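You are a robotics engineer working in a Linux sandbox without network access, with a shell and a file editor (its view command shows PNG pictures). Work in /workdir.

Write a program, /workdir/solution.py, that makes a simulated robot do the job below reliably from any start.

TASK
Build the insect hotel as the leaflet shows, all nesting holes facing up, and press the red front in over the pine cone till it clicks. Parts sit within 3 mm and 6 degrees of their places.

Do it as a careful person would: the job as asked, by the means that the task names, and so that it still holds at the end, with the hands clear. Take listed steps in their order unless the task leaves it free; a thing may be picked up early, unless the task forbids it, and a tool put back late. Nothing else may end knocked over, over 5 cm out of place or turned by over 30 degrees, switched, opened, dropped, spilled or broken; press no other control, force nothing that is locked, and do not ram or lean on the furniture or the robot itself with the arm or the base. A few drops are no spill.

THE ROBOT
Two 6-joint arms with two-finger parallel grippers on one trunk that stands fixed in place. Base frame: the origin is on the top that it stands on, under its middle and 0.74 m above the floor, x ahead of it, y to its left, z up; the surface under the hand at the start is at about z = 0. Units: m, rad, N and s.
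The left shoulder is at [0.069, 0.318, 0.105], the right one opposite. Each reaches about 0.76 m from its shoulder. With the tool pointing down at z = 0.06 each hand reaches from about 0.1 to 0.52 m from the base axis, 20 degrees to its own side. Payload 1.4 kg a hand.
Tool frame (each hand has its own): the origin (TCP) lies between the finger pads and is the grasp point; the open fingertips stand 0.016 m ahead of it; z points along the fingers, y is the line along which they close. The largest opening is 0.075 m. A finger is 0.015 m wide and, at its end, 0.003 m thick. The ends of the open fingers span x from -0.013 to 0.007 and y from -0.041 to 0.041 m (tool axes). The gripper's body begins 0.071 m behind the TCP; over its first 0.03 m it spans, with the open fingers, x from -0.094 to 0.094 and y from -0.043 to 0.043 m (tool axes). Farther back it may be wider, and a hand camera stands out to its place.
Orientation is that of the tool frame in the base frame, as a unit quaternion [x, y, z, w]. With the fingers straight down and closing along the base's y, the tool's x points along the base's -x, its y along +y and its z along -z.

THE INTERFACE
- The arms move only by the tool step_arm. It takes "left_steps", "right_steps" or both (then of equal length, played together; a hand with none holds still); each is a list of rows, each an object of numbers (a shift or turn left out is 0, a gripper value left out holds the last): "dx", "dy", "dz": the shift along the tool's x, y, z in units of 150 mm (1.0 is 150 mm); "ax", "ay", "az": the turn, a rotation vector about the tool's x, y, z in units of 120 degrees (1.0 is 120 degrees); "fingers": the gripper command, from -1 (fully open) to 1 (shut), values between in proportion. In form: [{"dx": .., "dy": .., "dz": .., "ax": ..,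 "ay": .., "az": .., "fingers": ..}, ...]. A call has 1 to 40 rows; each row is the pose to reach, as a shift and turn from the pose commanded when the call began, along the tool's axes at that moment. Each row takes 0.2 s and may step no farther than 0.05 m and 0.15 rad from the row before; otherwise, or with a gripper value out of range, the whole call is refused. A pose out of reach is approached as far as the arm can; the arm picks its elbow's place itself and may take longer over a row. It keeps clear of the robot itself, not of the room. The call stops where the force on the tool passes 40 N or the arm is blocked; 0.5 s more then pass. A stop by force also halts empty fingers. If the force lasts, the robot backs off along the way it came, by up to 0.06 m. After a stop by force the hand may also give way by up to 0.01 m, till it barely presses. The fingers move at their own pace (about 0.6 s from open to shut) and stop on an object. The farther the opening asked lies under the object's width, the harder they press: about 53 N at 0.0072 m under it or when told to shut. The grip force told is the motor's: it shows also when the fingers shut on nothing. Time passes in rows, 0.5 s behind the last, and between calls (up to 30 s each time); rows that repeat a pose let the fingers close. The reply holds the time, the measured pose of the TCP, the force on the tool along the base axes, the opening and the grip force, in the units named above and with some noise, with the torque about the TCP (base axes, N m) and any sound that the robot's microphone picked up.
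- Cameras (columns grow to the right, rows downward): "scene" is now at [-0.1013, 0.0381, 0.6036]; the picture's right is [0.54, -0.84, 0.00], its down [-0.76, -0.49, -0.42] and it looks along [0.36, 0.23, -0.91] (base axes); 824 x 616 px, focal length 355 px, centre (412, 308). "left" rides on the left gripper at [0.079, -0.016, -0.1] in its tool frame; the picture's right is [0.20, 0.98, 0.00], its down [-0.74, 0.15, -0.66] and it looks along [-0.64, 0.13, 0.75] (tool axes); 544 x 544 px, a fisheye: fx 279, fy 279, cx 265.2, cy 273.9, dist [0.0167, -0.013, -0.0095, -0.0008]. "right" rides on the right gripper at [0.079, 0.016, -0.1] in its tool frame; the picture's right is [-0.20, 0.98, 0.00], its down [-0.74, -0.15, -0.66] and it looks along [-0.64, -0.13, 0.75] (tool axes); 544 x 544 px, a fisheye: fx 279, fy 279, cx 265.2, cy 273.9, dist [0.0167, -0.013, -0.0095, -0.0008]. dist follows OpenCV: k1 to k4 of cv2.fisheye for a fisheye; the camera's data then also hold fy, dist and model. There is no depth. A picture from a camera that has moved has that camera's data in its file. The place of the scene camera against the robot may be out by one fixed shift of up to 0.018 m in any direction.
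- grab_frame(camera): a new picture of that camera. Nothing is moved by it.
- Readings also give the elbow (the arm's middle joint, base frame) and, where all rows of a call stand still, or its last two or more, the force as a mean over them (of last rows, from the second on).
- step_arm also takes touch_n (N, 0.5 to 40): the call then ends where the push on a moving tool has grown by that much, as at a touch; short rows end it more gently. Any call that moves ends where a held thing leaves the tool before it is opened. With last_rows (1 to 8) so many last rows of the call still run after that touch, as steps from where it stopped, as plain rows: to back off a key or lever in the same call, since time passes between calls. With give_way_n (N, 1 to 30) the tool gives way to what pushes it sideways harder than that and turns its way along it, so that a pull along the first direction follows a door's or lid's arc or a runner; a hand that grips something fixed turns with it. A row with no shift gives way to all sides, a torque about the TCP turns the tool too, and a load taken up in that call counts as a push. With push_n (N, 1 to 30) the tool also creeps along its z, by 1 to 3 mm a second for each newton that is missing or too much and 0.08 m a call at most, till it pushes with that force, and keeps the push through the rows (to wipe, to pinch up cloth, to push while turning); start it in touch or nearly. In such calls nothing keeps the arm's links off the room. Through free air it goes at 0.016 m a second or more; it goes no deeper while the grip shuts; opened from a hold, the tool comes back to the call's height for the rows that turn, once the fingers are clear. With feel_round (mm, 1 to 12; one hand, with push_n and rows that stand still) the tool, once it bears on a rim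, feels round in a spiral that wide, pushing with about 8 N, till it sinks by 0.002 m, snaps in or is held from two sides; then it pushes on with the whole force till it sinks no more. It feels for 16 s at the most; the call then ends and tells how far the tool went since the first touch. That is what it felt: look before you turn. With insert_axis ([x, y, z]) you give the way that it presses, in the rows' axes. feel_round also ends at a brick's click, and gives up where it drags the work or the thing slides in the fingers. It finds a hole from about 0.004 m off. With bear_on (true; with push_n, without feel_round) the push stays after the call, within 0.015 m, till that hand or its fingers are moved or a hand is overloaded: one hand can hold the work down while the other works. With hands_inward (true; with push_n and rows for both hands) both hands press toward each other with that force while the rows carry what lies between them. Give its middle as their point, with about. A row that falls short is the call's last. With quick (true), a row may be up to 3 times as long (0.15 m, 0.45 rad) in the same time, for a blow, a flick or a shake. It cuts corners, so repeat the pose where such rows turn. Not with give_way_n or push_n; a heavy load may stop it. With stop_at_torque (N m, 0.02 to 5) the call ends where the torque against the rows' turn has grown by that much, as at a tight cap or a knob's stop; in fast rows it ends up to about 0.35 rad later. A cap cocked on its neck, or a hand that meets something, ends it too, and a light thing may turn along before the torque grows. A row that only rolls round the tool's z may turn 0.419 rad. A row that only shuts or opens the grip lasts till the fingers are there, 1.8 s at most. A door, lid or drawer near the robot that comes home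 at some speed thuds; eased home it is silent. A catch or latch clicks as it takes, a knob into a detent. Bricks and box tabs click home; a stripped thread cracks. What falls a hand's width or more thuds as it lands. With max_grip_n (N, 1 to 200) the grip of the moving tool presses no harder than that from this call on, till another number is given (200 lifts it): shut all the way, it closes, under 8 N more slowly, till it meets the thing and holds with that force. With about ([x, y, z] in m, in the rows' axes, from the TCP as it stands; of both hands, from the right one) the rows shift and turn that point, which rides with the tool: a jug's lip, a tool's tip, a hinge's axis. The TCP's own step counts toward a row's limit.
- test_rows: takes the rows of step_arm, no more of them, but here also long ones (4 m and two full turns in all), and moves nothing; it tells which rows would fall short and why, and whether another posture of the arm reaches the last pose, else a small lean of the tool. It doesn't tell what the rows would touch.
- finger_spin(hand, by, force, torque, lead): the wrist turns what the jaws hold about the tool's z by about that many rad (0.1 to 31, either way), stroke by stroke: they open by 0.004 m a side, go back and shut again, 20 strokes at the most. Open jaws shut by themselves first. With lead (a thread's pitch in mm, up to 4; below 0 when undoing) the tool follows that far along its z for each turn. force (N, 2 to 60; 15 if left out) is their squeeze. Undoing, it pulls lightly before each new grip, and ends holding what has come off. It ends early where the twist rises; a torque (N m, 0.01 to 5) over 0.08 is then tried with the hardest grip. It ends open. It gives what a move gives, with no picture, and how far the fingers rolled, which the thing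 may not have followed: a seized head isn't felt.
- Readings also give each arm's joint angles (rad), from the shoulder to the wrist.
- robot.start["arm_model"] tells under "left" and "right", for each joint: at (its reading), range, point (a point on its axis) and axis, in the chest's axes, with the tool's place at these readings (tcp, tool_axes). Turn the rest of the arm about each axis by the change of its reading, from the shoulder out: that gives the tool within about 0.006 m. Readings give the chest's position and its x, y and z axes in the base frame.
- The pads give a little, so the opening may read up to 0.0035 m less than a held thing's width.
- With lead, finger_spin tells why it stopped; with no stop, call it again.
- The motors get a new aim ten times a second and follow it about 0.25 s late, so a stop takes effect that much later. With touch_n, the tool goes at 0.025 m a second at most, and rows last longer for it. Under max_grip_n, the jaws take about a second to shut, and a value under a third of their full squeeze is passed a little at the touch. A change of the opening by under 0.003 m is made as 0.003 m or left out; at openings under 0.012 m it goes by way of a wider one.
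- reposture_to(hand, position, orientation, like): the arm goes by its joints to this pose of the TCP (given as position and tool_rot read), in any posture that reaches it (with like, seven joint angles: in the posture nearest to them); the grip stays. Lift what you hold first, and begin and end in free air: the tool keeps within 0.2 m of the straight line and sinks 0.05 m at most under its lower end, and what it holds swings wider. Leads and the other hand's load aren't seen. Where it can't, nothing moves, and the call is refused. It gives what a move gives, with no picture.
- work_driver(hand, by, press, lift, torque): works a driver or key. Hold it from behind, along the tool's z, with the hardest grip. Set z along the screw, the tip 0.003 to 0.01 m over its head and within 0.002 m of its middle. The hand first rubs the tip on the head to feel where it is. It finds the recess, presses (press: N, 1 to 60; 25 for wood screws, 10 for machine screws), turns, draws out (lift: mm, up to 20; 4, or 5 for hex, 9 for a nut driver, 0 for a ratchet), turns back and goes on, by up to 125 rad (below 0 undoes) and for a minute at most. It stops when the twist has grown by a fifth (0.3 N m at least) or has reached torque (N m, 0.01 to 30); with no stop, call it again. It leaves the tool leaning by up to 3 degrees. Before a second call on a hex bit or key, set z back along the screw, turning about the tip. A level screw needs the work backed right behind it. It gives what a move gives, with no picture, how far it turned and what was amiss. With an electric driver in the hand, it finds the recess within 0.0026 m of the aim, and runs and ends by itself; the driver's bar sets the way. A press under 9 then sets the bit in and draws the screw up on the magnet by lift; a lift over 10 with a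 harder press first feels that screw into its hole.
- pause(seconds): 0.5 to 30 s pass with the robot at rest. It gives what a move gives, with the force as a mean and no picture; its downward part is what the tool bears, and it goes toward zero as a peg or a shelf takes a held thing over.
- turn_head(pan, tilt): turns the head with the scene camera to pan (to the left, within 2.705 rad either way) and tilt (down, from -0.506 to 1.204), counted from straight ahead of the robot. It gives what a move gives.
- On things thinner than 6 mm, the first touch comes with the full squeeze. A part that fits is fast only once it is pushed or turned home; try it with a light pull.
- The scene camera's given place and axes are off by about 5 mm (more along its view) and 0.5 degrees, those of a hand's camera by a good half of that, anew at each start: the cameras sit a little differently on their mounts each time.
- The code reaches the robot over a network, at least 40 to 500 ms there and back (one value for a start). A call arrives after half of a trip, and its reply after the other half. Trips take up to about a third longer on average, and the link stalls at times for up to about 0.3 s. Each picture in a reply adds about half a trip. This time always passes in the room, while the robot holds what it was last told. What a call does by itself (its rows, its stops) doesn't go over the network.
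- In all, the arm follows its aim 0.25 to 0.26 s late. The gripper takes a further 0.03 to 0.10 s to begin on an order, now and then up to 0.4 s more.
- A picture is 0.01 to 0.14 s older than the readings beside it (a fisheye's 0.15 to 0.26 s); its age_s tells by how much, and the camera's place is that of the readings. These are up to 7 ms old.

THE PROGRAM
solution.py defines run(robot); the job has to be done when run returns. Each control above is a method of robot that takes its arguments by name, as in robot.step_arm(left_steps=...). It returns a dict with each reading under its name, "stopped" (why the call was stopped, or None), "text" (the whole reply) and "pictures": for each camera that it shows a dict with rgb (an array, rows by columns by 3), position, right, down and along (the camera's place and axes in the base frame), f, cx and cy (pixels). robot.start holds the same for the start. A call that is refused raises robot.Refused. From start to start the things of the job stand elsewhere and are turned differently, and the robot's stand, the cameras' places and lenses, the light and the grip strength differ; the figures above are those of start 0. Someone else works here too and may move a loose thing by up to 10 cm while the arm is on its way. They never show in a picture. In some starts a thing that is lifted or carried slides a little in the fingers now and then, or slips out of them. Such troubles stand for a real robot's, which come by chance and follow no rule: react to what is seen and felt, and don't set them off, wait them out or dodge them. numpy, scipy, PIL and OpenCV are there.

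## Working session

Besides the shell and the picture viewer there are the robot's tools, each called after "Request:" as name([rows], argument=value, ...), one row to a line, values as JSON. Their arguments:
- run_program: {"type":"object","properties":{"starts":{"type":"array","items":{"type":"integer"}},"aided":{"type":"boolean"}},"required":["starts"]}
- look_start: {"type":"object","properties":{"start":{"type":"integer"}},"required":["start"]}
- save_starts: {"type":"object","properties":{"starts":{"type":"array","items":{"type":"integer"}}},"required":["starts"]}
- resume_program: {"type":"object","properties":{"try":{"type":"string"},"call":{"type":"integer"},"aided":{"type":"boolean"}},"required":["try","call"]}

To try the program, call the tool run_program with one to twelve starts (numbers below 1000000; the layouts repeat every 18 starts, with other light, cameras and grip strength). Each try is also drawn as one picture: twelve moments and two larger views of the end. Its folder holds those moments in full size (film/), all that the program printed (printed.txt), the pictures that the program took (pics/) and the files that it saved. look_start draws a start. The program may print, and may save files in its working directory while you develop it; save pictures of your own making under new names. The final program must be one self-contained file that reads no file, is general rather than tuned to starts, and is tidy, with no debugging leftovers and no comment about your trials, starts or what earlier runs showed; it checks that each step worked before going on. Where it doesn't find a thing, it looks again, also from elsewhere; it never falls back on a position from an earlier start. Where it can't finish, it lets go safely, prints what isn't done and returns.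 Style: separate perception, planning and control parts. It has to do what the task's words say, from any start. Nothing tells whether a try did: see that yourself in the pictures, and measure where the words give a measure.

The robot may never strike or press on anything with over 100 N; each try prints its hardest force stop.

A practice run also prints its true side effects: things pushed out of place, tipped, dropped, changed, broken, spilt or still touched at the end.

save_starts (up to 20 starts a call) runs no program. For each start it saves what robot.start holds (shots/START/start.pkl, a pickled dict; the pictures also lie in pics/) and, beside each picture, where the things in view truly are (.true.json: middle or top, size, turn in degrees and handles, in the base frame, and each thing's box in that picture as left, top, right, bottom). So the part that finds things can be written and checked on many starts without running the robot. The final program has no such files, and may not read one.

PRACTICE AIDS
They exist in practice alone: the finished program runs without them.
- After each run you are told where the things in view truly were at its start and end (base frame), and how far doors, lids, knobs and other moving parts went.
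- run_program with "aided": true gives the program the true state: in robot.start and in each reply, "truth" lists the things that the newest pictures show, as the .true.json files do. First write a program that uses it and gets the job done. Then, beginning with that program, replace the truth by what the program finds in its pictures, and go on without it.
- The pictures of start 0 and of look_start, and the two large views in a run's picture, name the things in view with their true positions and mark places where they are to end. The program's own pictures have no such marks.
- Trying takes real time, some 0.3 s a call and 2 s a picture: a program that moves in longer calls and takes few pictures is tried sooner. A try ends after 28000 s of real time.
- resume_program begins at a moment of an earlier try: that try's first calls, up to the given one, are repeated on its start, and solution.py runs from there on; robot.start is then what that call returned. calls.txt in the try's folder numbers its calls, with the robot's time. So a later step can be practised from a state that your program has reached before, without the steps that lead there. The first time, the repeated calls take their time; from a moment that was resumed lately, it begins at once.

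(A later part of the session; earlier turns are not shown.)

Request:
run_program(starts=[260,261,262,263,264,265,266,267,268,294], aided=true)

```text
start 260: the program ran to its end; ended at 479 s after 145 calls; force stops 0; side effects: none; picture: runs/040_start260/film.png
truly, at the start (base frame, m): short divider middle [0.4, -0.045, 0.038], turned 0.0 degrees; long divider middle [0.4, -0.105, 0.038], turned 0.0 degrees; bamboo tube middle [0.145, 0.446, 0.034], turned 9.0 degrees; bamboo tube middle [0.224, 0.508, 0.046], turned 1.0 degrees; bamboo tube middle [0.196, 0.371, 0.034], turned -157.0 degrees; bamboo tube middle [0.162, 0.235, 0.012], turned -92.0 degrees; bamboo tube middle [0.286, 0.504, 0.046], turned -15.0 degrees; bamboo tube middle [0.375, 0.518, 0.046], turned 165.0 degrees; bamboo tube middle [0.305, 0.35, 0.046], turned -150.0 degrees; bamboo tube middle [0.305, 0.29, 0.046], turned -100.0 degrees; drilled block middle [0.17, 0.115, 0.034], turned -149.0 degrees; drilled block middle [0.16, 0.017, 0.034], turned -15.0 degrees; drilled block middle [0.179, -0.06, 0.034], turned -33.0 degrees; nesting brick middle [0.257, -0.178, 0.046], turned -94.0 degrees; reed bundle middle [0.385, 0.29, 0.046], turned -90.0 degrees; pine cone middle [0.477, 0.309, 0.033], turned 56.0 degrees
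truly, at the end (base frame, m): short divider middle [0.4, -0.045, 0.038], turned 0.0 degrees; long divider middle [0.4, -0.105, 0.038], turned 0.0 degrees; bamboo tube middle [0.224, 0.508, 0.046], turned 1.0 degrees; bamboo tube middle [0.196, 0.371, 0.034], turned -157.0 degrees; bamboo tube middle [0.162, 0.235, 0.012], turned -92.0 degrees; bamboo tube middle [0.286, 0.504, 0.046], turned -15.0 degrees; bamboo tube middle [0.375, 0.518, 0.046], turned 165.0 degrees; bamboo tube middle [0.305, 0.35, 0.046], turned -150.0 degrees; bamboo tube middle [0.305, 0.29, 0.046], turned -100.0 degrees; drilled block middle [0.17, 0.115, 0.034], turned -149.0 degrees; drilled block middle [0.16, 0.017, 0.034], turned -15.0 degrees; drilled block middle [0.179, -0.06, 0.034], turned -33.0 degrees; nesting brick middle [0.257, -0.178, 0.046], turned -94.0 degrees; reed bundle middle [0.385, 0.29, 0.046], turned -90.0 degrees; pine cone middle [0.392, 0.119, 0.041], turned 75.0 degrees; roof board middle [0.4, -0.174, 0.052], turned 0.0 degrees

start 261: the program ran to its end; ended at 335 s after 114 calls; force stops 0; side effects: none; picture: runs/040_start261/film.png
truly, at the start (base frame, m): short divider middle [0.4, -0.145, 0.038], turned 0.0 degrees; long divider middle [0.4, -0.205, 0.038], turned 0.0 degrees; bamboo tube middle [0.162, 0.331, 0.034], turned -35.0 degrees; bamboo tube middle [0.184, 0.417, 0.034], turned 123.0 degrees; bamboo tube middle [0.181, 0.127, 0.034], turned 43.0 degrees; bamboo tube middle [0.15, 0.051, 0.034], turned -150.0 degrees; bamboo tube middle [0.337, 0.417, 0.046], turned -172.0 degrees; bamboo tube middle [0.34, 0.323, 0.046], turned -129.0 degrees; bamboo tube middle [0.305, 0.25, 0.046], turned -150.0 degrees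; bamboo tube middle [0.305, 0.19, 0.046], turned -100.0 degrees; drilled block middle [0.156, 0.197, 0.012], turned 98.0 degrees; drilled block middle [0.173, -0.258, 0.034], turned 57.0 degrees; drilled block middle [0.182, -0.06, 0.034], turned 7.0 degrees; nesting brick middle [0.213, -0.377, 0.046], turned 161.0 degrees; reed bundle middle [0.369, 0.157, 0.046], turned -38.0 degrees; pine cone middle [0.458, 0.195, 0.033], turned -90.0 degrees
truly, at the end (base frame, m): short divider middle [0.4, -0.145, 0.038], turned 0.0 degrees; long divider middle [0.4, -0.205, 0.038], turned 0.0 degrees; bamboo tube middle [0.162, 0.331, 0.034], turned -35.0 degrees; bamboo tube middle [0.184, 0.417, 0.034], turned 123.0 degrees; bamboo tube middle [0.181, 0.127, 0.034], turned 43.0 degrees; bamboo tube middle [0.15, 0.051, 0.034], turned -150.0 degrees; bamboo tube middle [0.337, 0.417, 0.046], turned -172.0 degrees; bamboo tube middle [0.34, 0.323, 0.046], turned -129.0 degrees; bamboo tube middle [0.305, 0.25, 0.046], turned -150.0 degrees; bamboo tube middle [0.305, 0.19, 0.046], turned -100.0 degrees; drilled block middle [0.156, 0.197, 0.012], turned 98.0 degrees; drilled block middle [0.173, -0.258, 0.034], turned 57.0 degrees; drilled block middle [0.182, -0.06, 0.034], turned 7.0 degrees; nesting brick middle [0.213, -0.377, 0.046], turned 161.0 degrees; reed bundle middle [0.369, 0.157, 0.046], turned -38.0 degrees; pine cone middle [0.391, 0.021, 0.041], turned 11.0 degrees

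start 262: the program ran to its end; ended at 976 s after 257 calls; force stops 0; side effects: none; picture: runs/040_start262/film.png
truly, at the start (base frame, m): short divider middle [0.4, -0.245, 0.038], turned 0.0 degrees; long divider middle [0.4, -0.305, 0.038], turned 0.0 degrees; bamboo tube middle [0.189, 0.237, 0.034], turned -43.0 degrees; bamboo tube middle [0.17, 0.286, 0.012], turned -88.0 degrees; bamboo tube middle [0.149, 0.051, 0.034], turned 94.0 degrees; bamboo tube middle [0.195, 0.156, 0.034], turned 73.0 degrees; bamboo tube middle [0.305, 0.27, 0.046], turned 110.0 degrees; bamboo tube middle [0.292, 0.369, 0.012], turned -179.0 degrees; bamboo tube middle [0.305, 0.15, 0.046], turned -150.0 degrees; bamboo tube middle [0.305, 0.09, 0.046], turned -100.0 degrees; drilled block middle [0.282, -0.214, 0.046], turned 8.0 degrees; drilled block middle [0.158, -0.1, 0.034], turned 2.0 degrees; drilled block middle [0.19, -0.205, 0.034], turned 163.0 degrees; nesting brick middle [0.168, -0.439, 0.039], turned -121.0 degrees; reed bundle middle [0.385, 0.09, 0.046], turned -90.0 degrees; pine cone middle [0.468, 0.055, 0.033], turned 19.0 degrees
truly, at the end (base frame, m): short divider middle [0.4, -0.245, 0.038], turned 0.0 degrees; long divider middle [0.4, -0.305, 0.038], turned 0.0 degrees; bamboo tube middle [0.189, 0.237, 0.034], turned -43.0 degrees; bamboo tube middle [0.17, 0.286, 0.012], turned -88.0 degrees; bamboo tube middle [0.149, 0.051, 0.034], turned 94.0 degrees; bamboo tube middle [0.195, 0.156, 0.034], turned 73.0 degrees; bamboo tube middle [0.305, 0.27, 0.046], turned 110.0 degrees; bamboo tube middle [0.292, 0.369, 0.012], turned -179.0 degrees; bamboo tube middle [0.305, 0.15, 0.046], turned -150.0 degrees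; bamboo tube middle [0.305, 0.09, 0.046], turned -100.0 degrees; drilled block middle [0.283, -0.215, 0.046], turned 6.0 degrees; drilled block middle [0.158, -0.1, 0.034], turned 2.0 degrees; drilled block middle [0.19, -0.205, 0.034], turned 163.0 degrees; nesting brick middle [0.168, -0.439, 0.039], turned -121.0 degrees; reed bundle middle [0.385, 0.09, 0.046], turned -90.0 degrees; pine cone middle [0.553, 0.136, 0.021], turned 23.0 degrees
Stopped: no pine cone is to be found within reach. Not put in: pine cone.

start 263: the program ran to its end; ended at 378 s after 115 calls; force stops 0; side effects: none; picture: runs/040_start263/film.png
truly, at the start (base frame, m): short divider middle [0.4, -0.045, 0.038], turned 0.0 degrees; long divider middle [0.4, -0.105, 0.038], turned 0.0 degrees; bamboo tube middle [0.161, 0.442, 0.012], turned -89.0 degrees; bamboo tube middle [0.171, 0.555, 0.012], turned 49.0 degrees; bamboo tube middle [0.161, 0.35, 0.012], turned 90.0 degrees; bamboo tube middle [0.163, 0.018, 0.034], turned 27.0 degrees; bamboo tube middle [0.522, 0.385, 0.023], turned 94.0 degrees; bamboo tube middle [0.305, 0.41, 0.046], turned 160.0 degrees; bamboo tube middle [0.342, 0.352, 0.046], turned -156.0 degrees; bamboo tube middle [0.307, 0.249, 0.046], turned 72.0 degrees; drilled block middle [0.148, -0.075, 0.034], turned 176.0 degrees; drilled block middle [0.167, -0.162, 0.034], turned 93.0 degrees; drilled block middle [0.284, -0.159, 0.046], turned -135.0 degrees; nesting brick middle [0.217, -0.258, 0.046], turned 7.0 degrees; reed bundle middle [0.385, 0.29, 0.046], turned -90.0 degrees; pine cone middle [0.458, 0.295, 0.033], turned -90.0 degrees
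truly, at the end (base frame, m): short divider middle [0.4, -0.045, 0.038], turned 0.0 degrees; long divider middle [0.4, -0.105, 0.038], turned 0.0 degrees; bamboo tube middle [0.161, 0.442, 0.012], turned -89.0 degrees; bamboo tube middle [0.161, 0.35, 0.012], turned 90.0 degrees; bamboo tube middle [0.163, 0.018, 0.034], turned 27.0 degrees; bamboo tube middle [0.522, 0.385, 0.023], turned 94.0 degrees; bamboo tube middle [0.305, 0.41, 0.046], turned 160.0 degrees; bamboo tube middle [0.342, 0.352, 0.046], turned -156.0 degrees; bamboo tube middle [0.307, 0.249, 0.046], turned 72.0 degrees; drilled block middle [0.148, -0.075, 0.034], turned 176.0 degrees; drilled block middle [0.167, -0.162, 0.034], turned 93.0 degrees; drilled block middle [0.284, -0.159, 0.046], turned -135.0 degrees; nesting brick middle [0.217, -0.258, 0.046], turned 7.0 degrees; reed bundle middle [0.385, 0.29, 0.046], turned -90.0 degrees; pine cone middle [0.393, 0.12, 0.041], turned -1.0 degrees; roof board middle [0.4, -0.174, 0.052], turned 0.0 degrees

start 264: the program ran to its end; ended at 1242 s after 350 calls; force stops 0; side effects: none; picture: runs/040_start264/film.png
truly, at the start (base frame, m): short divider middle [0.4, -0.045, 0.038], turned 0.0 degrees; long divider middle [0.4, -0.105, 0.038], turned 0.0 degrees; bamboo tube middle [0.153, 0.438, 0.034], turned 31.0 degrees; bamboo tube middle [0.273, 0.572, 0.012], turned 179.0 degrees; bamboo tube middle [0.174, 0.153, 0.034], turned 171.0 degrees; bamboo tube middle [0.197, 0.04, 0.034], turned 42.0 degrees; bamboo tube middle [0.336, 0.507, 0.046], turned 7.0 degrees; bamboo tube middle [0.433, 0.564, 0.012], turned 0.0 degrees; bamboo tube middle [0.341, 0.365, 0.046], turned 38.0 degrees; bamboo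 tube middle [0.305, 0.29, 0.046], turned -100.0 degrees; drilled block middle [0.177, -0.079, 0.039], turned 111.0 degrees; drilled block middle [0.153, 0.085, 0.034], turned -179.0 degrees; drilled block middle [0.279, -0.054, 0.046], turned 166.0 degrees; nesting brick middle [0.146, -0.257, 0.025], turned 79.0 degrees; reed bundle middle [0.385, 0.29, 0.046], turned -90.0 degrees; pine cone middle [0.454, 0.256, 0.033], turned -126.0 degrees
truly, at the end (base frame, m): short divider middle [0.4, -0.045, 0.038], turned 0.0 degrees; long divider middle [0.4, -0.105, 0.038], turned 0.0 degrees; bamboo tube middle [0.153, 0.438, 0.034], turned 31.0 degrees; bamboo tube middle [0.273, 0.572, 0.012], turned 179.0 degrees; bamboo tube middle [0.174, 0.153, 0.034], turned 171.0 degrees; bamboo tube middle [0.197, 0.04, 0.034], turned 42.0 degrees; bamboo tube middle [0.336, 0.507, 0.046], turned 7.0 degrees; bamboo tube middle [0.433, 0.564, 0.012], turned 0.0 degrees; bamboo tube middle [0.341, 0.365, 0.046], turned 38.0 degrees; bamboo tube middle [0.305, 0.29, 0.046], turned -100.0 degrees; drilled block middle [0.177, -0.079, 0.039], turned 111.0 degrees; drilled block middle [0.153, 0.085, 0.034], turned -179.0 degrees; drilled block middle [0.279, -0.054, 0.046], turned 166.0 degrees; nesting brick middle [0.146, -0.257, 0.025], turned 79.0 degrees; reed bundle middle [0.385, 0.29, 0.046], turned -90.0 degrees; pine cone middle [0.512, 0.278, 0.023], turned -66.0 degrees
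Stopped: no pine cone is to be found within reach. Not put in: pine cone.

start 265: the program ran to its end; ended at 405 s after 141 calls; force stops 0; side effects: none; picture: runs/040_start265/film.png
truly, at the start (base frame, m): short divider middle [0.4, 0.055, 0.038], turned 0.0 degrees; long divider middle [0.4, -0.005, 0.038], turned 0.0 degrees; bamboo tube middle [0.168, 0.614, 0.034], turned 31.0 degrees; bamboo tube middle [0.177, 0.527, 0.034], turned 51.0 degrees; bamboo tube middle [0.173, 0.425, 0.034], turned 93.0 degrees; bamboo tube middle [0.187, 0.182, 0.034], turned 163.0 degrees; bamboo tube middle [0.35, 0.52, 0.046], turned -119.0 degrees; bamboo tube middle [0.486, 0.493, 0.046], turned -33.0 degrees; bamboo tube middle [0.305, 0.45, 0.046], turned -150.0 degrees; bamboo tube middle [0.305, 0.39, 0.046], turned -100.0 degrees; drilled block middle [0.156, -0.055, 0.034], turned -44.0 degrees; drilled block middle [0.181, 0.031, 0.034], turned 52.0 degrees; drilled block middle [0.247, 0.051, 0.046], turned -134.0 degrees; nesting brick middle [0.272, -0.168, 0.046], turned -167.0 degrees; reed bundle middle [0.389, 0.406, 0.046], turned -154.0 degrees; pine cone middle [0.458, 0.395, 0.033], turned -90.0 degrees
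truly, at the end (base frame, m): short divider middle [0.4, 0.055, 0.038], turned 0.0 degrees; long divider middle [0.4, -0.005, 0.038], turned 0.0 degrees; bamboo tube middle [0.173, 0.425, 0.034], turned 93.0 degrees; bamboo tube middle [0.187, 0.182, 0.034], turned 163.0 degrees; bamboo tube middle [0.35, 0.52, 0.046], turned -119.0 degrees; bamboo tube middle [0.486, 0.493, 0.046], turned -33.0 degrees; bamboo tube middle [0.305, 0.45, 0.046], turned -150.0 degrees; bamboo tube middle [0.305, 0.39, 0.046], turned -100.0 degrees; drilled block middle [0.156, -0.055, 0.034], turned -44.0 degrees; drilled block middle [0.181, 0.031, 0.034], turned 52.0 degrees; drilled block middle [0.247, 0.051, 0.046], turned -134.0 degrees; nesting brick middle [0.272, -0.168, 0.046], turned -167.0 degrees; reed bundle middle [0.389, 0.406, 0.046], turned -154.0 degrees; pine cone middle [0.392, 0.221, 0.041], turned -87.0 degrees; roof board middle [0.4, -0.074, 0.052], turned 0.0 degrees; roof board middle [0.4, -0.139, 0.052], turned 0.0 degrees

start 266: the program ran to its end; ended at 1032 s after 284 calls; force stops 0; side effects: none; picture: runs/040_start266/film.png
truly, at the start (base frame, m): short divider middle [0.4, -0.145, 0.038], turned 0.0 degrees; long divider middle [0.4, -0.205, 0.038], turned 0.0 degrees; bamboo tube middle [0.168, 0.341, 0.034], turned -52.0 degrees; bamboo tube middle [0.217, 0.408, 0.046], turned 146.0 degrees; bamboo tube middle [0.179, 0.031, 0.034], turned -179.0 degrees; bamboo tube middle [0.186, 0.189, 0.034], turned -173.0 degrees; bamboo tube middle [0.305, 0.37, 0.046], turned 110.0 degrees; bamboo tube middle [0.292, 0.459, 0.012], turned 2.0 degrees; bamboo tube middle [0.354, 0.271, 0.046], turned 11.0 degrees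; bamboo tube middle [0.305, 0.19, 0.046], turned -100.0 degrees; drilled block middle [0.283, -0.253, 0.046], turned -176.0 degrees; drilled block middle [0.16, 0.112, 0.034], turned -136.0 degrees; drilled block middle [0.177, -0.131, 0.034], turned -48.0 degrees; nesting brick middle [0.261, -0.354, 0.046], turned -174.0 degrees; reed bundle middle [0.385, 0.19, 0.046], turned -90.0 degrees; pine cone middle [0.448, 0.189, 0.033], turned 158.0 degrees
truly, at the end (base frame, m): short divider middle [0.4, -0.145, 0.038], turned 0.0 degrees; long divider middle [0.4, -0.205, 0.038], turned 0.0 degrees; bamboo tube middle [0.168, 0.341, 0.034], turned -52.0 degrees; bamboo tube middle [0.217, 0.408, 0.046], turned 146.0 degrees; bamboo tube middle [0.179, 0.031, 0.034], turned -179.0 degrees; bamboo tube middle [0.186, 0.189, 0.034], turned -173.0 degrees; bamboo tube middle [0.305, 0.37, 0.046], turned 110.0 degrees; bamboo tube middle [0.292, 0.459, 0.012], turned 2.0 degrees; bamboo tube middle [0.354, 0.271, 0.046], turned 11.0 degrees; bamboo tube middle [0.305, 0.19, 0.046], turned -100.0 degrees; drilled block middle [0.283, -0.253, 0.046], turned -176.0 degrees; drilled block middle [0.16, 0.112, 0.034], turned -136.0 degrees; drilled block middle [0.177, -0.131, 0.034], turned -48.0 degrees; nesting brick middle [0.261, -0.354, 0.046], turned -174.0 degrees; reed bundle middle [0.385, 0.19, 0.046], turned -90.0 degrees; pine cone middle [0.543, 0.14, 0.023], turned 76.0 degrees
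Stopped: no pine cone is to be found within reach. Not put in: pine cone.

start 267: the program ran to its end; ended at 378 s after 108 calls; force stops 0; side effects: none; picture: runs/040_start267/film.png
truly, at the start (base frame, m): short divider middle [0.4, -0.145, 0.038], turned 0.0 degrees; long divider middle [0.4, -0.205, 0.038], turned 0.0 degrees; bamboo tube middle [0.224, 0.41, 0.046], turned 102.0 degrees; bamboo tube middle [0.174, 0.315, 0.012], turned -83.0 degrees; bamboo tube middle [0.151, 0.213, 0.034], turned 89.0 degrees; bamboo tube middle [0.185, 0.142, 0.034], turned 49.0 degrees; bamboo tube middle [0.305, 0.37, 0.046], turned 110.0 degrees; bamboo tube middle [0.305, 0.31, 0.046], turned 160.0 degrees; bamboo tube middle [0.305, 0.25, 0.046], turned -150.0 degrees; bamboo tube middle [0.305, 0.19, 0.046], turned -100.0 degrees; drilled block middle [0.179, -0.215, 0.039], turned 53.0 degrees; drilled block middle [0.165, -0.075, 0.034], turned -128.0 degrees; drilled block middle [0.271, -0.196, 0.046], turned -145.0 degrees; nesting brick middle [0.173, -0.283, 0.034], turned -89.0 degrees; reed bundle middle [0.385, 0.19, 0.046], turned -90.0 degrees; pine cone middle [0.458, 0.195, 0.033], turned -90.0 degrees
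truly, at the end (base frame, m): short divider middle [0.4, -0.145, 0.038], turned 0.0 degrees; long divider middle [0.4, -0.205, 0.038], turned 0.0 degrees; bamboo tube middle [0.224, 0.41, 0.046], turned 102.0 degrees; bamboo tube middle [0.174, 0.315, 0.012], turned -83.0 degrees; bamboo tube middle [0.151, 0.213, 0.034], turned 89.0 degrees; bamboo tube middle [0.185, 0.142, 0.034], turned 49.0 degrees; bamboo tube middle [0.305, 0.37, 0.046], turned 110.0 degrees; bamboo tube middle [0.305, 0.31, 0.046], turned 160.0 degrees; bamboo tube middle [0.305, 0.25, 0.046], turned -150.0 degrees; bamboo tube middle [0.305, 0.19, 0.046], turned -100.0 degrees; drilled block middle [0.179, -0.215, 0.039], turned 53.0 degrees; drilled block middle [0.165, -0.075, 0.034], turned -128.0 degrees; drilled block middle [0.271, -0.196, 0.046], turned -145.0 degrees; nesting brick middle [0.173, -0.283, 0.034], turned -89.0 degrees; reed bundle middle [0.385, 0.19, 0.046], turned -90.0 degrees; pine cone middle [0.392, 0.021, 0.041], turned -1.0 degrees

start 268: the program ran to its end; ended at 762 s after 195 calls; force stops 0; side effects: none; picture: runs/040_start268/film.png
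truly, at the start (base frame, m): short divider middle [0.4, -0.195, 0.038], turned 0.0 degrees; long divider middle [0.4, -0.255, 0.038], turned 0.0 degrees; bamboo tube middle [0.191, 0.255, 0.034], turned -8.0 degrees; bamboo tube middle [0.194, 0.311, 0.034], turned 28.0 degrees; bamboo tube middle [0.186, 0.048, 0.034], turned 33.0 degrees; bamboo tube middle [0.16, 0.151, 0.012], turned -77.0 degrees; bamboo tube middle [0.331, 0.414, 0.012], turned 4.0 degrees; bamboo tube middle [0.305, 0.26, 0.046], turned 160.0 degrees; bamboo tube middle [0.35, 0.198, 0.046], turned 31.0 degrees; bamboo tube middle [0.305, 0.14, 0.046], turned -100.0 degrees; drilled block middle [0.171, -0.232, 0.034], turned -154.0 degrees; drilled block middle [0.158, -0.173, 0.012], turned 111.0 degrees; drilled block middle [0.252, -0.31, 0.046], turned -90.0 degrees; nesting brick middle [0.271, -0.443, 0.044], turned 117.0 degrees; reed bundle middle [0.383, 0.119, 0.046], turned 79.0 degrees; pine cone middle [0.461, 0.124, 0.033], turned 60.0 degrees
truly, at the end (base frame, m): short divider middle [0.4, -0.195, 0.038], turned 0.0 degrees; long divider middle [0.4, -0.255, 0.038], turned 0.0 degrees; bamboo tube middle [0.191, 0.255, 0.034], turned -8.0 degrees; bamboo tube middle [0.194, 0.311, 0.034], turned 28.0 degrees; bamboo tube middle [0.186, 0.048, 0.034], turned 33.0 degrees; bamboo tube middle [0.16, 0.151, 0.012], turned -77.0 degrees; bamboo tube middle [0.333, 0.414, 0.012], turned 4.0 degrees; bamboo tube middle [0.305, 0.26, 0.046], turned 160.0 degrees; bamboo tube middle [0.35, 0.198, 0.046], turned 31.0 degrees; bamboo tube middle [0.305, 0.14, 0.046], turned -100.0 degrees; drilled block middle [0.171, -0.232, 0.034], turned -154.0 degrees; drilled block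 middle [0.158, -0.173, 0.012], turned 111.0 degrees; drilled block middle [0.252, -0.31, 0.046], turned -90.0 degrees; nesting brick middle [0.271, -0.443, 0.044], turned 117.0 degrees; reed bundle middle [0.383, 0.119, 0.046], turned 79.0 degrees; pine cone middle [0.547, 0.204, 0.018], turned 51.0 degrees
Stopped: no pine cone is to be found within reach. Not put in: pine cone.

start 294: the program ran to its end; ended at 1379 s after 385 calls; force stops 0; side effects: none; picture: runs/040_start294/film.png
truly, at the start (base frame, m): short divider middle [0.4, -0.345, 0.038], turned 0.0 degrees; long divider middle [0.4, -0.405, 0.038], turned 0.0 degrees; bamboo tube middle [0.166, 0.201, 0.012], turned 91.0 degrees; bamboo tube middle [0.193, 0.147, 0.034], turned 140.0 degrees; bamboo tube middle [0.172, 0.067, 0.012], turned -86.0 degrees; bamboo tube middle [0.145, -0.079, 0.034], turned 90.0 degrees; bamboo tube middle [0.298, 0.218, 0.046], turned 97.0 degrees; bamboo tube middle [0.393, 0.123, 0.046], turned -161.0 degrees; bamboo tube middle [0.403, 0.071, 0.046], turned 84.0 degrees; bamboo tube middle [0.305, -0.01, 0.046], turned -100.0 degrees; drilled block middle [0.278, -0.381, 0.046], turned 52.0 degrees; drilled block middle [0.165, -0.46, 0.034], turned 33.0 degrees; drilled block middle [0.189, -0.169, 0.034], turned -170.0 degrees; nesting brick middle [0.217, -0.575, 0.046], turned 168.0 degrees; reed bundle middle [0.387, 0.003, 0.046], turned 82.0 degrees; pine cone middle [0.461, 0.019, 0.033], turned 91.0 degrees
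truly, at the end (base frame, m): short divider middle [0.4, -0.345, 0.038], turned 0.0 degrees; long divider middle [0.4, -0.405, 0.038], turned 0.0 degrees; bamboo tube middle [0.166, 0.201, 0.012], turned 91.0 degrees; bamboo tube middle [0.193, 0.147, 0.034], turned 140.0 degrees; bamboo tube middle [0.172, 0.067, 0.012], turned -86.0 degrees; bamboo tube middle [0.145, -0.079, 0.034], turned 90.0 degrees; bamboo tube middle [0.298, 0.218, 0.046], turned 97.0 degrees; bamboo tube middle [0.393, 0.123, 0.046], turned -161.0 degrees; bamboo tube middle [0.403, 0.071, 0.046], turned 84.0 degrees; bamboo tube middle [0.305, -0.01, 0.046], turned -100.0 degrees; drilled block middle [0.278, -0.381, 0.046], turned 52.0 degrees; drilled block middle [0.165, -0.46, 0.034], turned 33.0 degrees; drilled block middle [0.189, -0.169, 0.034], turned -170.0 degrees; nesting brick middle [0.217, -0.575, 0.046], turned 168.0 degrees; reed bundle middle [0.387, 0.003, 0.046], turned 83.0 degrees; pine cone middle [0.391, -0.179, 0.041], turned 159.0 degrees
```

```bash
cd /workdir; for d in runs/040_*26[1357]; do echo "== $d"; grep -h "GAUGE\|stood\|CONE\|MISHAP\|anew\|shut" $d/log.txt | cut -c1-110; done; for s in 260 264 294; do echo == $s; grep -h "LEG\|closely\|at grasp\|shut\|GAUGE\|stood\|CONE\|MISHAP\|anew\|put down\|ends\|stop" runs/040_start$s/log.txt | cut -c1-170 | tail -n +7 | head -44; done
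```

```text
== runs/040_start261
  76  203 shut 39.5 41 [-0.6 -0.7 -2.0 -1.9 4.6 1.0]
  81  218 GAUGE -0.284 pinch [94.1 -0.0 40.5] [2.2, -0.7, 0.3]
  92  243   anew [-0.20 -0.29 -0.37 0.09 1.37 -0.31] TRUE-believed [-1.05 1.52 0.57] tilt 0 []
  93  245 shut 39.4 41 [-0.02 -0.26 0.68 1.48 0.70 1.80]
 100  265 GAUGE -0.0655 pinch [93.6 -0.0 43.2] [1.1, -0.6, -0.4]
 105  272   stood [-1.0 -0.2 2.1 1.6 -1.3 3.6] [92.6 -0.2 43.8] [-0.7, -0.4, -0.5]
 113  294 CONE 0.269 1 [0.30 0.70] TRUE-believed [1.52 0.29 0.50] tilt 0 [] 34
== runs/040_start263
  81  338 shut 40.3 41 [-0.5 0.4 -2.6 -1.0 6.7 6.8]
  86  356 GAUGE -0.177 pinch [93.0 -0.0 39.9] [1.3, -0.5, 0.0]
  96  381   anew [0.2 -0.2 0.5 0.2 -1.1 -3.9] TRUE-believed [-0.78 0.78 -0.61] tilt 0 []
  97  383 shut 40.3 41 [-0.2 -0.1 0.6 5.0 -0.9 1.4]
 104  408 GAUGE -0.479 pinch [92.8 -0.0 43.1] [1.2, 0.9, -0.2]
 107  414   stood [0.5 0.0 0.9 -4.0 -4.9 0.2] [93.3 -0.0 42.5] [-0.3, 0.2, 0.0]
 114  426 CONE 0.248 1 [1.20 0.40] TRUE-believed [0.64 -0.69 0.50] tilt 0 [] 34
== runs/040_start265
  76  378 shut 40.1 41 [-0.3 0.0 -0.9 -4.5 1.7 -1.7]
 106  433 shut 40.5 41 [-0.2 0.9 -1.7 -1.2 2.1 -4.6]
 112  453 GAUGE 1.48 pinch [95.0 0.0 40.8] [2.6, -0.7, 0.7]
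 120  475   anew [-0.3 0.1 0.3 -1.2 2.4 -4.6] TRUE-believed [-0.34 -0.19 0.62] tilt 0 []
 121  477 shut 40.3 41 [-0.14 0.22 0.26 -1.67 2.25 -2.70]
 128  497 GAUGE 0.801 pinch [94.2 0.0 42.8] [1.6, -0.3, 0.2]
 133  504   stood [1.00 -0.47 1.48 -2.57 -2.51 3.00] [95.2 -0.5 42.7] [-0.2, 0.2, 1.3]
 140  516 CONE 0.24 1 [1.80 0.38] TRUE-believed [1.27 0.46 0.50] tilt 0 [] 44
== runs/040_start267
  72  378 shut 40.3 41 [-1.0 -1.0 -1.4 1.1 3.9 2.7]
  77  395 GAUGE 0.00677 pinch [94.5 -0.0 41.1] [1.3, -0.6, 0.4]
  86  420   anew [-0.2 0.0 0.6 1.6 -2.9 -4.7] TRUE-believed [0.83 2.31 0.34] tilt 0 []
  87  422 shut 40.3 41 [0.2 0.5 0.7 2.9 -3.5 -2.4]
  94  445 GAUGE 0.605 pinch [93.8 -0.0 43.2] [2.3, -0.4, 0.0]
  99  455   stood [0.02 -0.08 0.54 -1.71 -2.24 -0.31] [93.9 -0.1 42.3] [0.7, -0.8, 1.4]
 106  471 CONE 0.193 1 [0.60 0.10] TRUE-believed [1.69 0.47 0.50] tilt 0 [] 34
== 260
  82  396 MISHAP the left arm was stopped on its way
 102  454 ends pine cone <464.0 324.7 32.9 yaw-0.0 lean-0.0,-0.0> TRUE-believed [0.15 1.47 0.09] tilt 0 []
 102  454 LEG pine cone left <464.0 324.7 32.9 yaw-0.0 lean-0.0,-0.0> grasp <457.1 326.5 41.5 yaw165.0 lean27.0,-7.0 DOWN> to None
 106  466 closely pine cone <465.4 326.1 32.9 yaw-0.1 lean-0.0,-0.0> 0.632 1 30 73 [1.47 1.37 -0.06 -0.08 -0.15 -1.92] 36
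 110  470 at grasp [-0.11 -0.32 -1.07] TRUE-believed [-1.32 0.10 0.15] tilt 0 []
 111  472 shut 39.7 41 [-0.10 -0.83 -1.46 -1.94 1.84 -0.94]
 116  488 GAUGE 0.376 pinch [94.0 0.0 41.0] [1.8, 0.3, -0.8]
 122  512 put down [0.51 -0.72 -0.39 2.42 -1.51 -1.89]
 124  514   anew [0.19 -0.57 0.10 -1.90 1.30 -2.91] TRUE-believed [-0.52 -0.28 0.89] tilt 0 []
 125  515 shut 39.4 41 [-0.14 -1.06 0.64 2.05 1.37 -1.87]
 132  537 GAUGE 0.33 pinch [93.7 -0.0 43.1] [1.8, 0.5, -1.0]
 137  544   stood [1.6 -0.1 1.8 -1.8 -2.5 3.6] [95.3 -0.1 43.5] [-0.2, -0.2, 0.1]
 144  558 CONE 0.237 1 [0.60 -1.40] TRUE-believed [0.99 -1.18 0.50] tilt 0 [] 43
== 264
  99  374 closely pine cone <410.0 250.3 33.4 yaw0.5 lean-0.1,0.0> 0.726 1 15 44 [0.8 -0.1 0.0 -0.3 0.2 8.5] 35
 102  377 at grasp [0.33 1.14 -0.69] TRUE-believed [-0.25 -0.01 -0.37] tilt 0 []
 103  379 shut 39.9 41 [-0.8 0.7 -2.6 0.9 6.1 4.7]
 107  386 MISHAP dropped on purpose
 169  557 ends pine cone <502.6 296.9 23.5 yaw31.4 lean-43.6,-24.6 DOWN> TRUE-believed [4.2 0.3 -0.5] tilt 46 []
 169  569 LEG pine cone left <502.6 296.9 23.5 yaw0.0 lean0.0,0.0> grasp <499.0 303.1 32.1 yaw120.0 lean13.6,-24.0 DOWN> to <314.9 629.3 20.5 yaw0.0 lean0.0,0.0>
 171  577 closely pine cone <506.1 292.1 23.5 yaw-0.5 lean-0.0,-0.0> 0.339 0.967 30 73 [3.5 -4.8 0.0 0.0 -0.0 -7.9] 62
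 172  577 MISHAP a part isn't where it was
 241  753 MISHAP no plan for pine cone
 295  883 MISHAP no plan for pine cone
 349 1014 MISHAP no plan for pine cone
== 294
 102  455 ends pine cone <504.0 -246.9 20.6 yaw-0.0 lean0.0,0.0> TRUE-believed [0.97 -0.75 2.37] tilt 12 []
 102  459 LEG pine cone right <504.0 -246.9 20.6 yaw-0.0 lean0.0,0.0> grasp <502.1 -240.0 29.2 yaw105.0 lean7.0,-27.0 DOWN> to None
 106  473 closely pine cone <506.0 -248.9 20.6 yaw1.3 lean0.0,0.0> 0.444 0.9 30 72 [2.0 -2.0 -0.0 -0.2 0.3 22.2] 36
 107  474 MISHAP a part isn't where it was
 125  529 ends pine cone <503.9 -246.9 20.7 yaw-0.0 lean0.0,0.0> TRUE-believed [1.02 -0.80 2.33] tilt 12 []
 125  532 LEG pine cone right <503.9 -246.9 20.7 yaw-0.0 lean0.0,0.0> grasp <502.1 -240.0 29.3 yaw105.0 lean7.0,-27.0 DOWN> to None
 129  544 closely pine cone <505.0 -248.4 20.7 yaw1.7 lean0.0,0.0> 0.417 0.933 30 72 [1.1 -1.5 -0.0 -0.1 0.2 29.6] 44
 130  545 MISHAP a part isn't where it was
 148  594 ends pine cone <503.9 -247.6 20.2 yaw0.0 lean-0.0,0.0> TRUE-believed [1.04 -0.07 2.82] tilt 12 []
 148  599 LEG pine cone right <503.9 -247.6 20.2 yaw0.0 lean-0.0,0.0> grasp <502.0 -240.7 28.8 yaw105.0 lean7.0,-27.0 DOWN> to None
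 152  611 closely pine cone <505.8 -249.1 20.2 yaw-0.3 lean-0.0,0.0> 0.449 0.933 30 74 [1.9 -1.5 -0.0 -0.0 0.1 -5.3] 52
 153  612 MISHAP a part isn't where it was
 231  811 ends pine cone <503.1 -246.6 20.8 yaw-0.0 lean0.0,0.0> TRUE-believed [1.89 -1.09 2.15] tilt 12 []
 231  814 LEG pine cone right <503.1 -246.6 20.8 yaw-0.0 lean0.0,0.0> grasp <501.2 -239.7 29.4 yaw105.0 lean7.0,-27.0 DOWN> to None
 235  826 closely pine cone <504.5 -248.6 20.8 yaw-1.5 lean0.0,0.0> 0.437 0.967 30 73 [1.5 -2.0 -0.0 -0.2 0.3 -25.5] 84
 236  827 MISHAP a part isn't where it was
 254  876 ends pine cone <503.7 -247.3 20.7 yaw-0.0 lean-0.0,-0.0> TRUE-believed [1.28 -0.34 2.25] tilt 12 []
 254  880 LEG pine cone right <503.7 -247.3 20.7 yaw-0.0 lean-0.0,-0.0> grasp <501.8 -240.4 29.3 yaw105.0 lean7.0,-27.0 DOWN> to None
 258  891 closely pine cone <504.6 -248.5 20.7 yaw2.4 lean-0.0,-0.0> 0.44 0.933 30 72 [0.9 -1.2 0.0 -0.1 0.2 41.5] 92
 259  892 MISHAP a part isn't where it was
 331 1079 MISHAP no plan for pine cone
 357 1141 ends pine cone <503.9 -246.9 20.1 yaw-0.0 lean0.0,0.0> TRUE-believed [1.01 -0.77 2.90] tilt 12 []
 357 1145 LEG pine cone right <503.9 -246.9 20.1 yaw-0.0 lean0.0,0.0> grasp <502.1 -240.0 28.7 yaw105.0 lean6.9,-27.0 DOWN> to None
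 361 1156 closely pine cone <503.9 -248.8 20.1 yaw-3.2 lean0.1,0.0> 0.473 0.967 30 73 [-0.0 -1.9 0.0 -0.1 0.1 -56.3] 133
 366 1161 at grasp [0.68 -0.19 1.77] TRUE-believed [1.04 1.16 2.90] tilt 12 []
 367 1163 shut 40.7 41 [1.0 0.1 0.5 -1.5 -6.1 -4.4]
 372 1178 GAUGE 0.277 pinch [93.9 -0.0 43.1] [1.7, 0.4, 0.1]
 377 1186   stood [-0.5 1.2 1.3 0.9 -0.0 -3.8] [93.4 1.2 42.9] [-0.1, 0.6, -0.5]
 384 1197 CONE 0.235 1 [-0.00 0.40] TRUE-believed [0.94 0.76 0.50] tilt 0 [] 138
```

```bash
cd /workdir; ls; ls src dev bak; wc -l src/*.py; cat dev/build.sh; ls runs | tail -15
```

```text
bak
dev
pics
runs
shots
solution.py
src
start0
view
bak:
sol_015.py
src_013
src_1400
src_1540
src_1700
src_1935
src_2020
src_run020
src_run022
src_run024
src_run025
src_run029
src_run030
src_run033
src_run038
src_run039

dev:
G.pkl
H17.pkl
ba.py
base.py
bh.py
build.sh
bund.py
cal0.py
cal1.py
cal2.py
cell.py
cone10.py
cone11.py
cone12.py
cone13.py
cone14.py
cone15.py
cone2.py
cone3.py
cone4.py
cone5.py
cone6.py
cone7.py
cone8.py
cone9.py
cones.pkl
det.py
detall.sh
e1.py
e2.py
e3.py
e4.py
ed.py
ends.py
ends2.py
ends3.py
final.py
fing.py
flip.py
front.py
front2.py
geo.py
geo2.py
hooks.py
inhand.py
ins.py
k0.py
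keep.py
keep2.py
keep3.py
keep4.py
keep5.py
keep6.py
keep7.py
kin.py
lg.sh
lib.py
ls_truth.py
marks.py
mis.sh
mock.py
near.py
orth.py
plan.py
pp.py
r1.py
refind.py
scene0.pkl
scene1.pkl
scene10.pkl
scene11.pkl
scene12.pkl
scene13.pkl
scene14.pkl
scene15.pkl
scene16.pkl
scene17.pkl
scene2.pkl
scene3.pkl
scene4.pkl
scene5.pkl
scene6.pkl
scene7.pkl
scene8.pkl
scene9.pkl
seated.py
sec.sh
seg.sh
sheet.py
show.py
slips.py
story.py
t.py
t1.py
t10.py
t11.py
t12.py
t13.py
t14.py
t2.py
t3.py
t4.py
t5.py
t6.py
t7.py
t8.py
t9.py
topple.py
tr.py
truecam.py
x1.py
x10.py
x11.py
x12.py
x13.py
x2.py
x3.py
x4.py
x5.py
x6.py
x7.py
x8.py
x9.py

src:
a_geometry.py
b_kit.py
c1_view.py
c2_calibration.py
c3_scene.py
c4_finder.py
d1_room.py
d2_planner.py
e_control.py
f1_workshop.py
f2_builder.py
   278 src/a_geometry.py
   277 src/b_kit.py
   230 src/c1_view.py
    79 src/c2_calibration.py
   156 src/c3_scene.py
   248 src/c4_finder.py
   169 src/d1_room.py
   215 src/d2_planner.py
   151 src/e_control.py
   333 src/f1_workshop.py
   398 src/f2_builder.py
  2534 total
#!/bin/bash
# build.sh [final]
cd /workdir
if [ "$1" = final ]; then cat src/*.py | grep -v '# dev$' > solution.py; else cat src/*.py dev/hooks.py $1 > solution.py; fi
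python -c "compile(open('solution.py').read(),'solution.py','exec')"
039_start255
039_start256
039_start257
039_start259
039_start276
040_start260
040_start261
040_start262
040_start263
040_start264
040_start265
040_start266
040_start267
040_start268
040_start294
```

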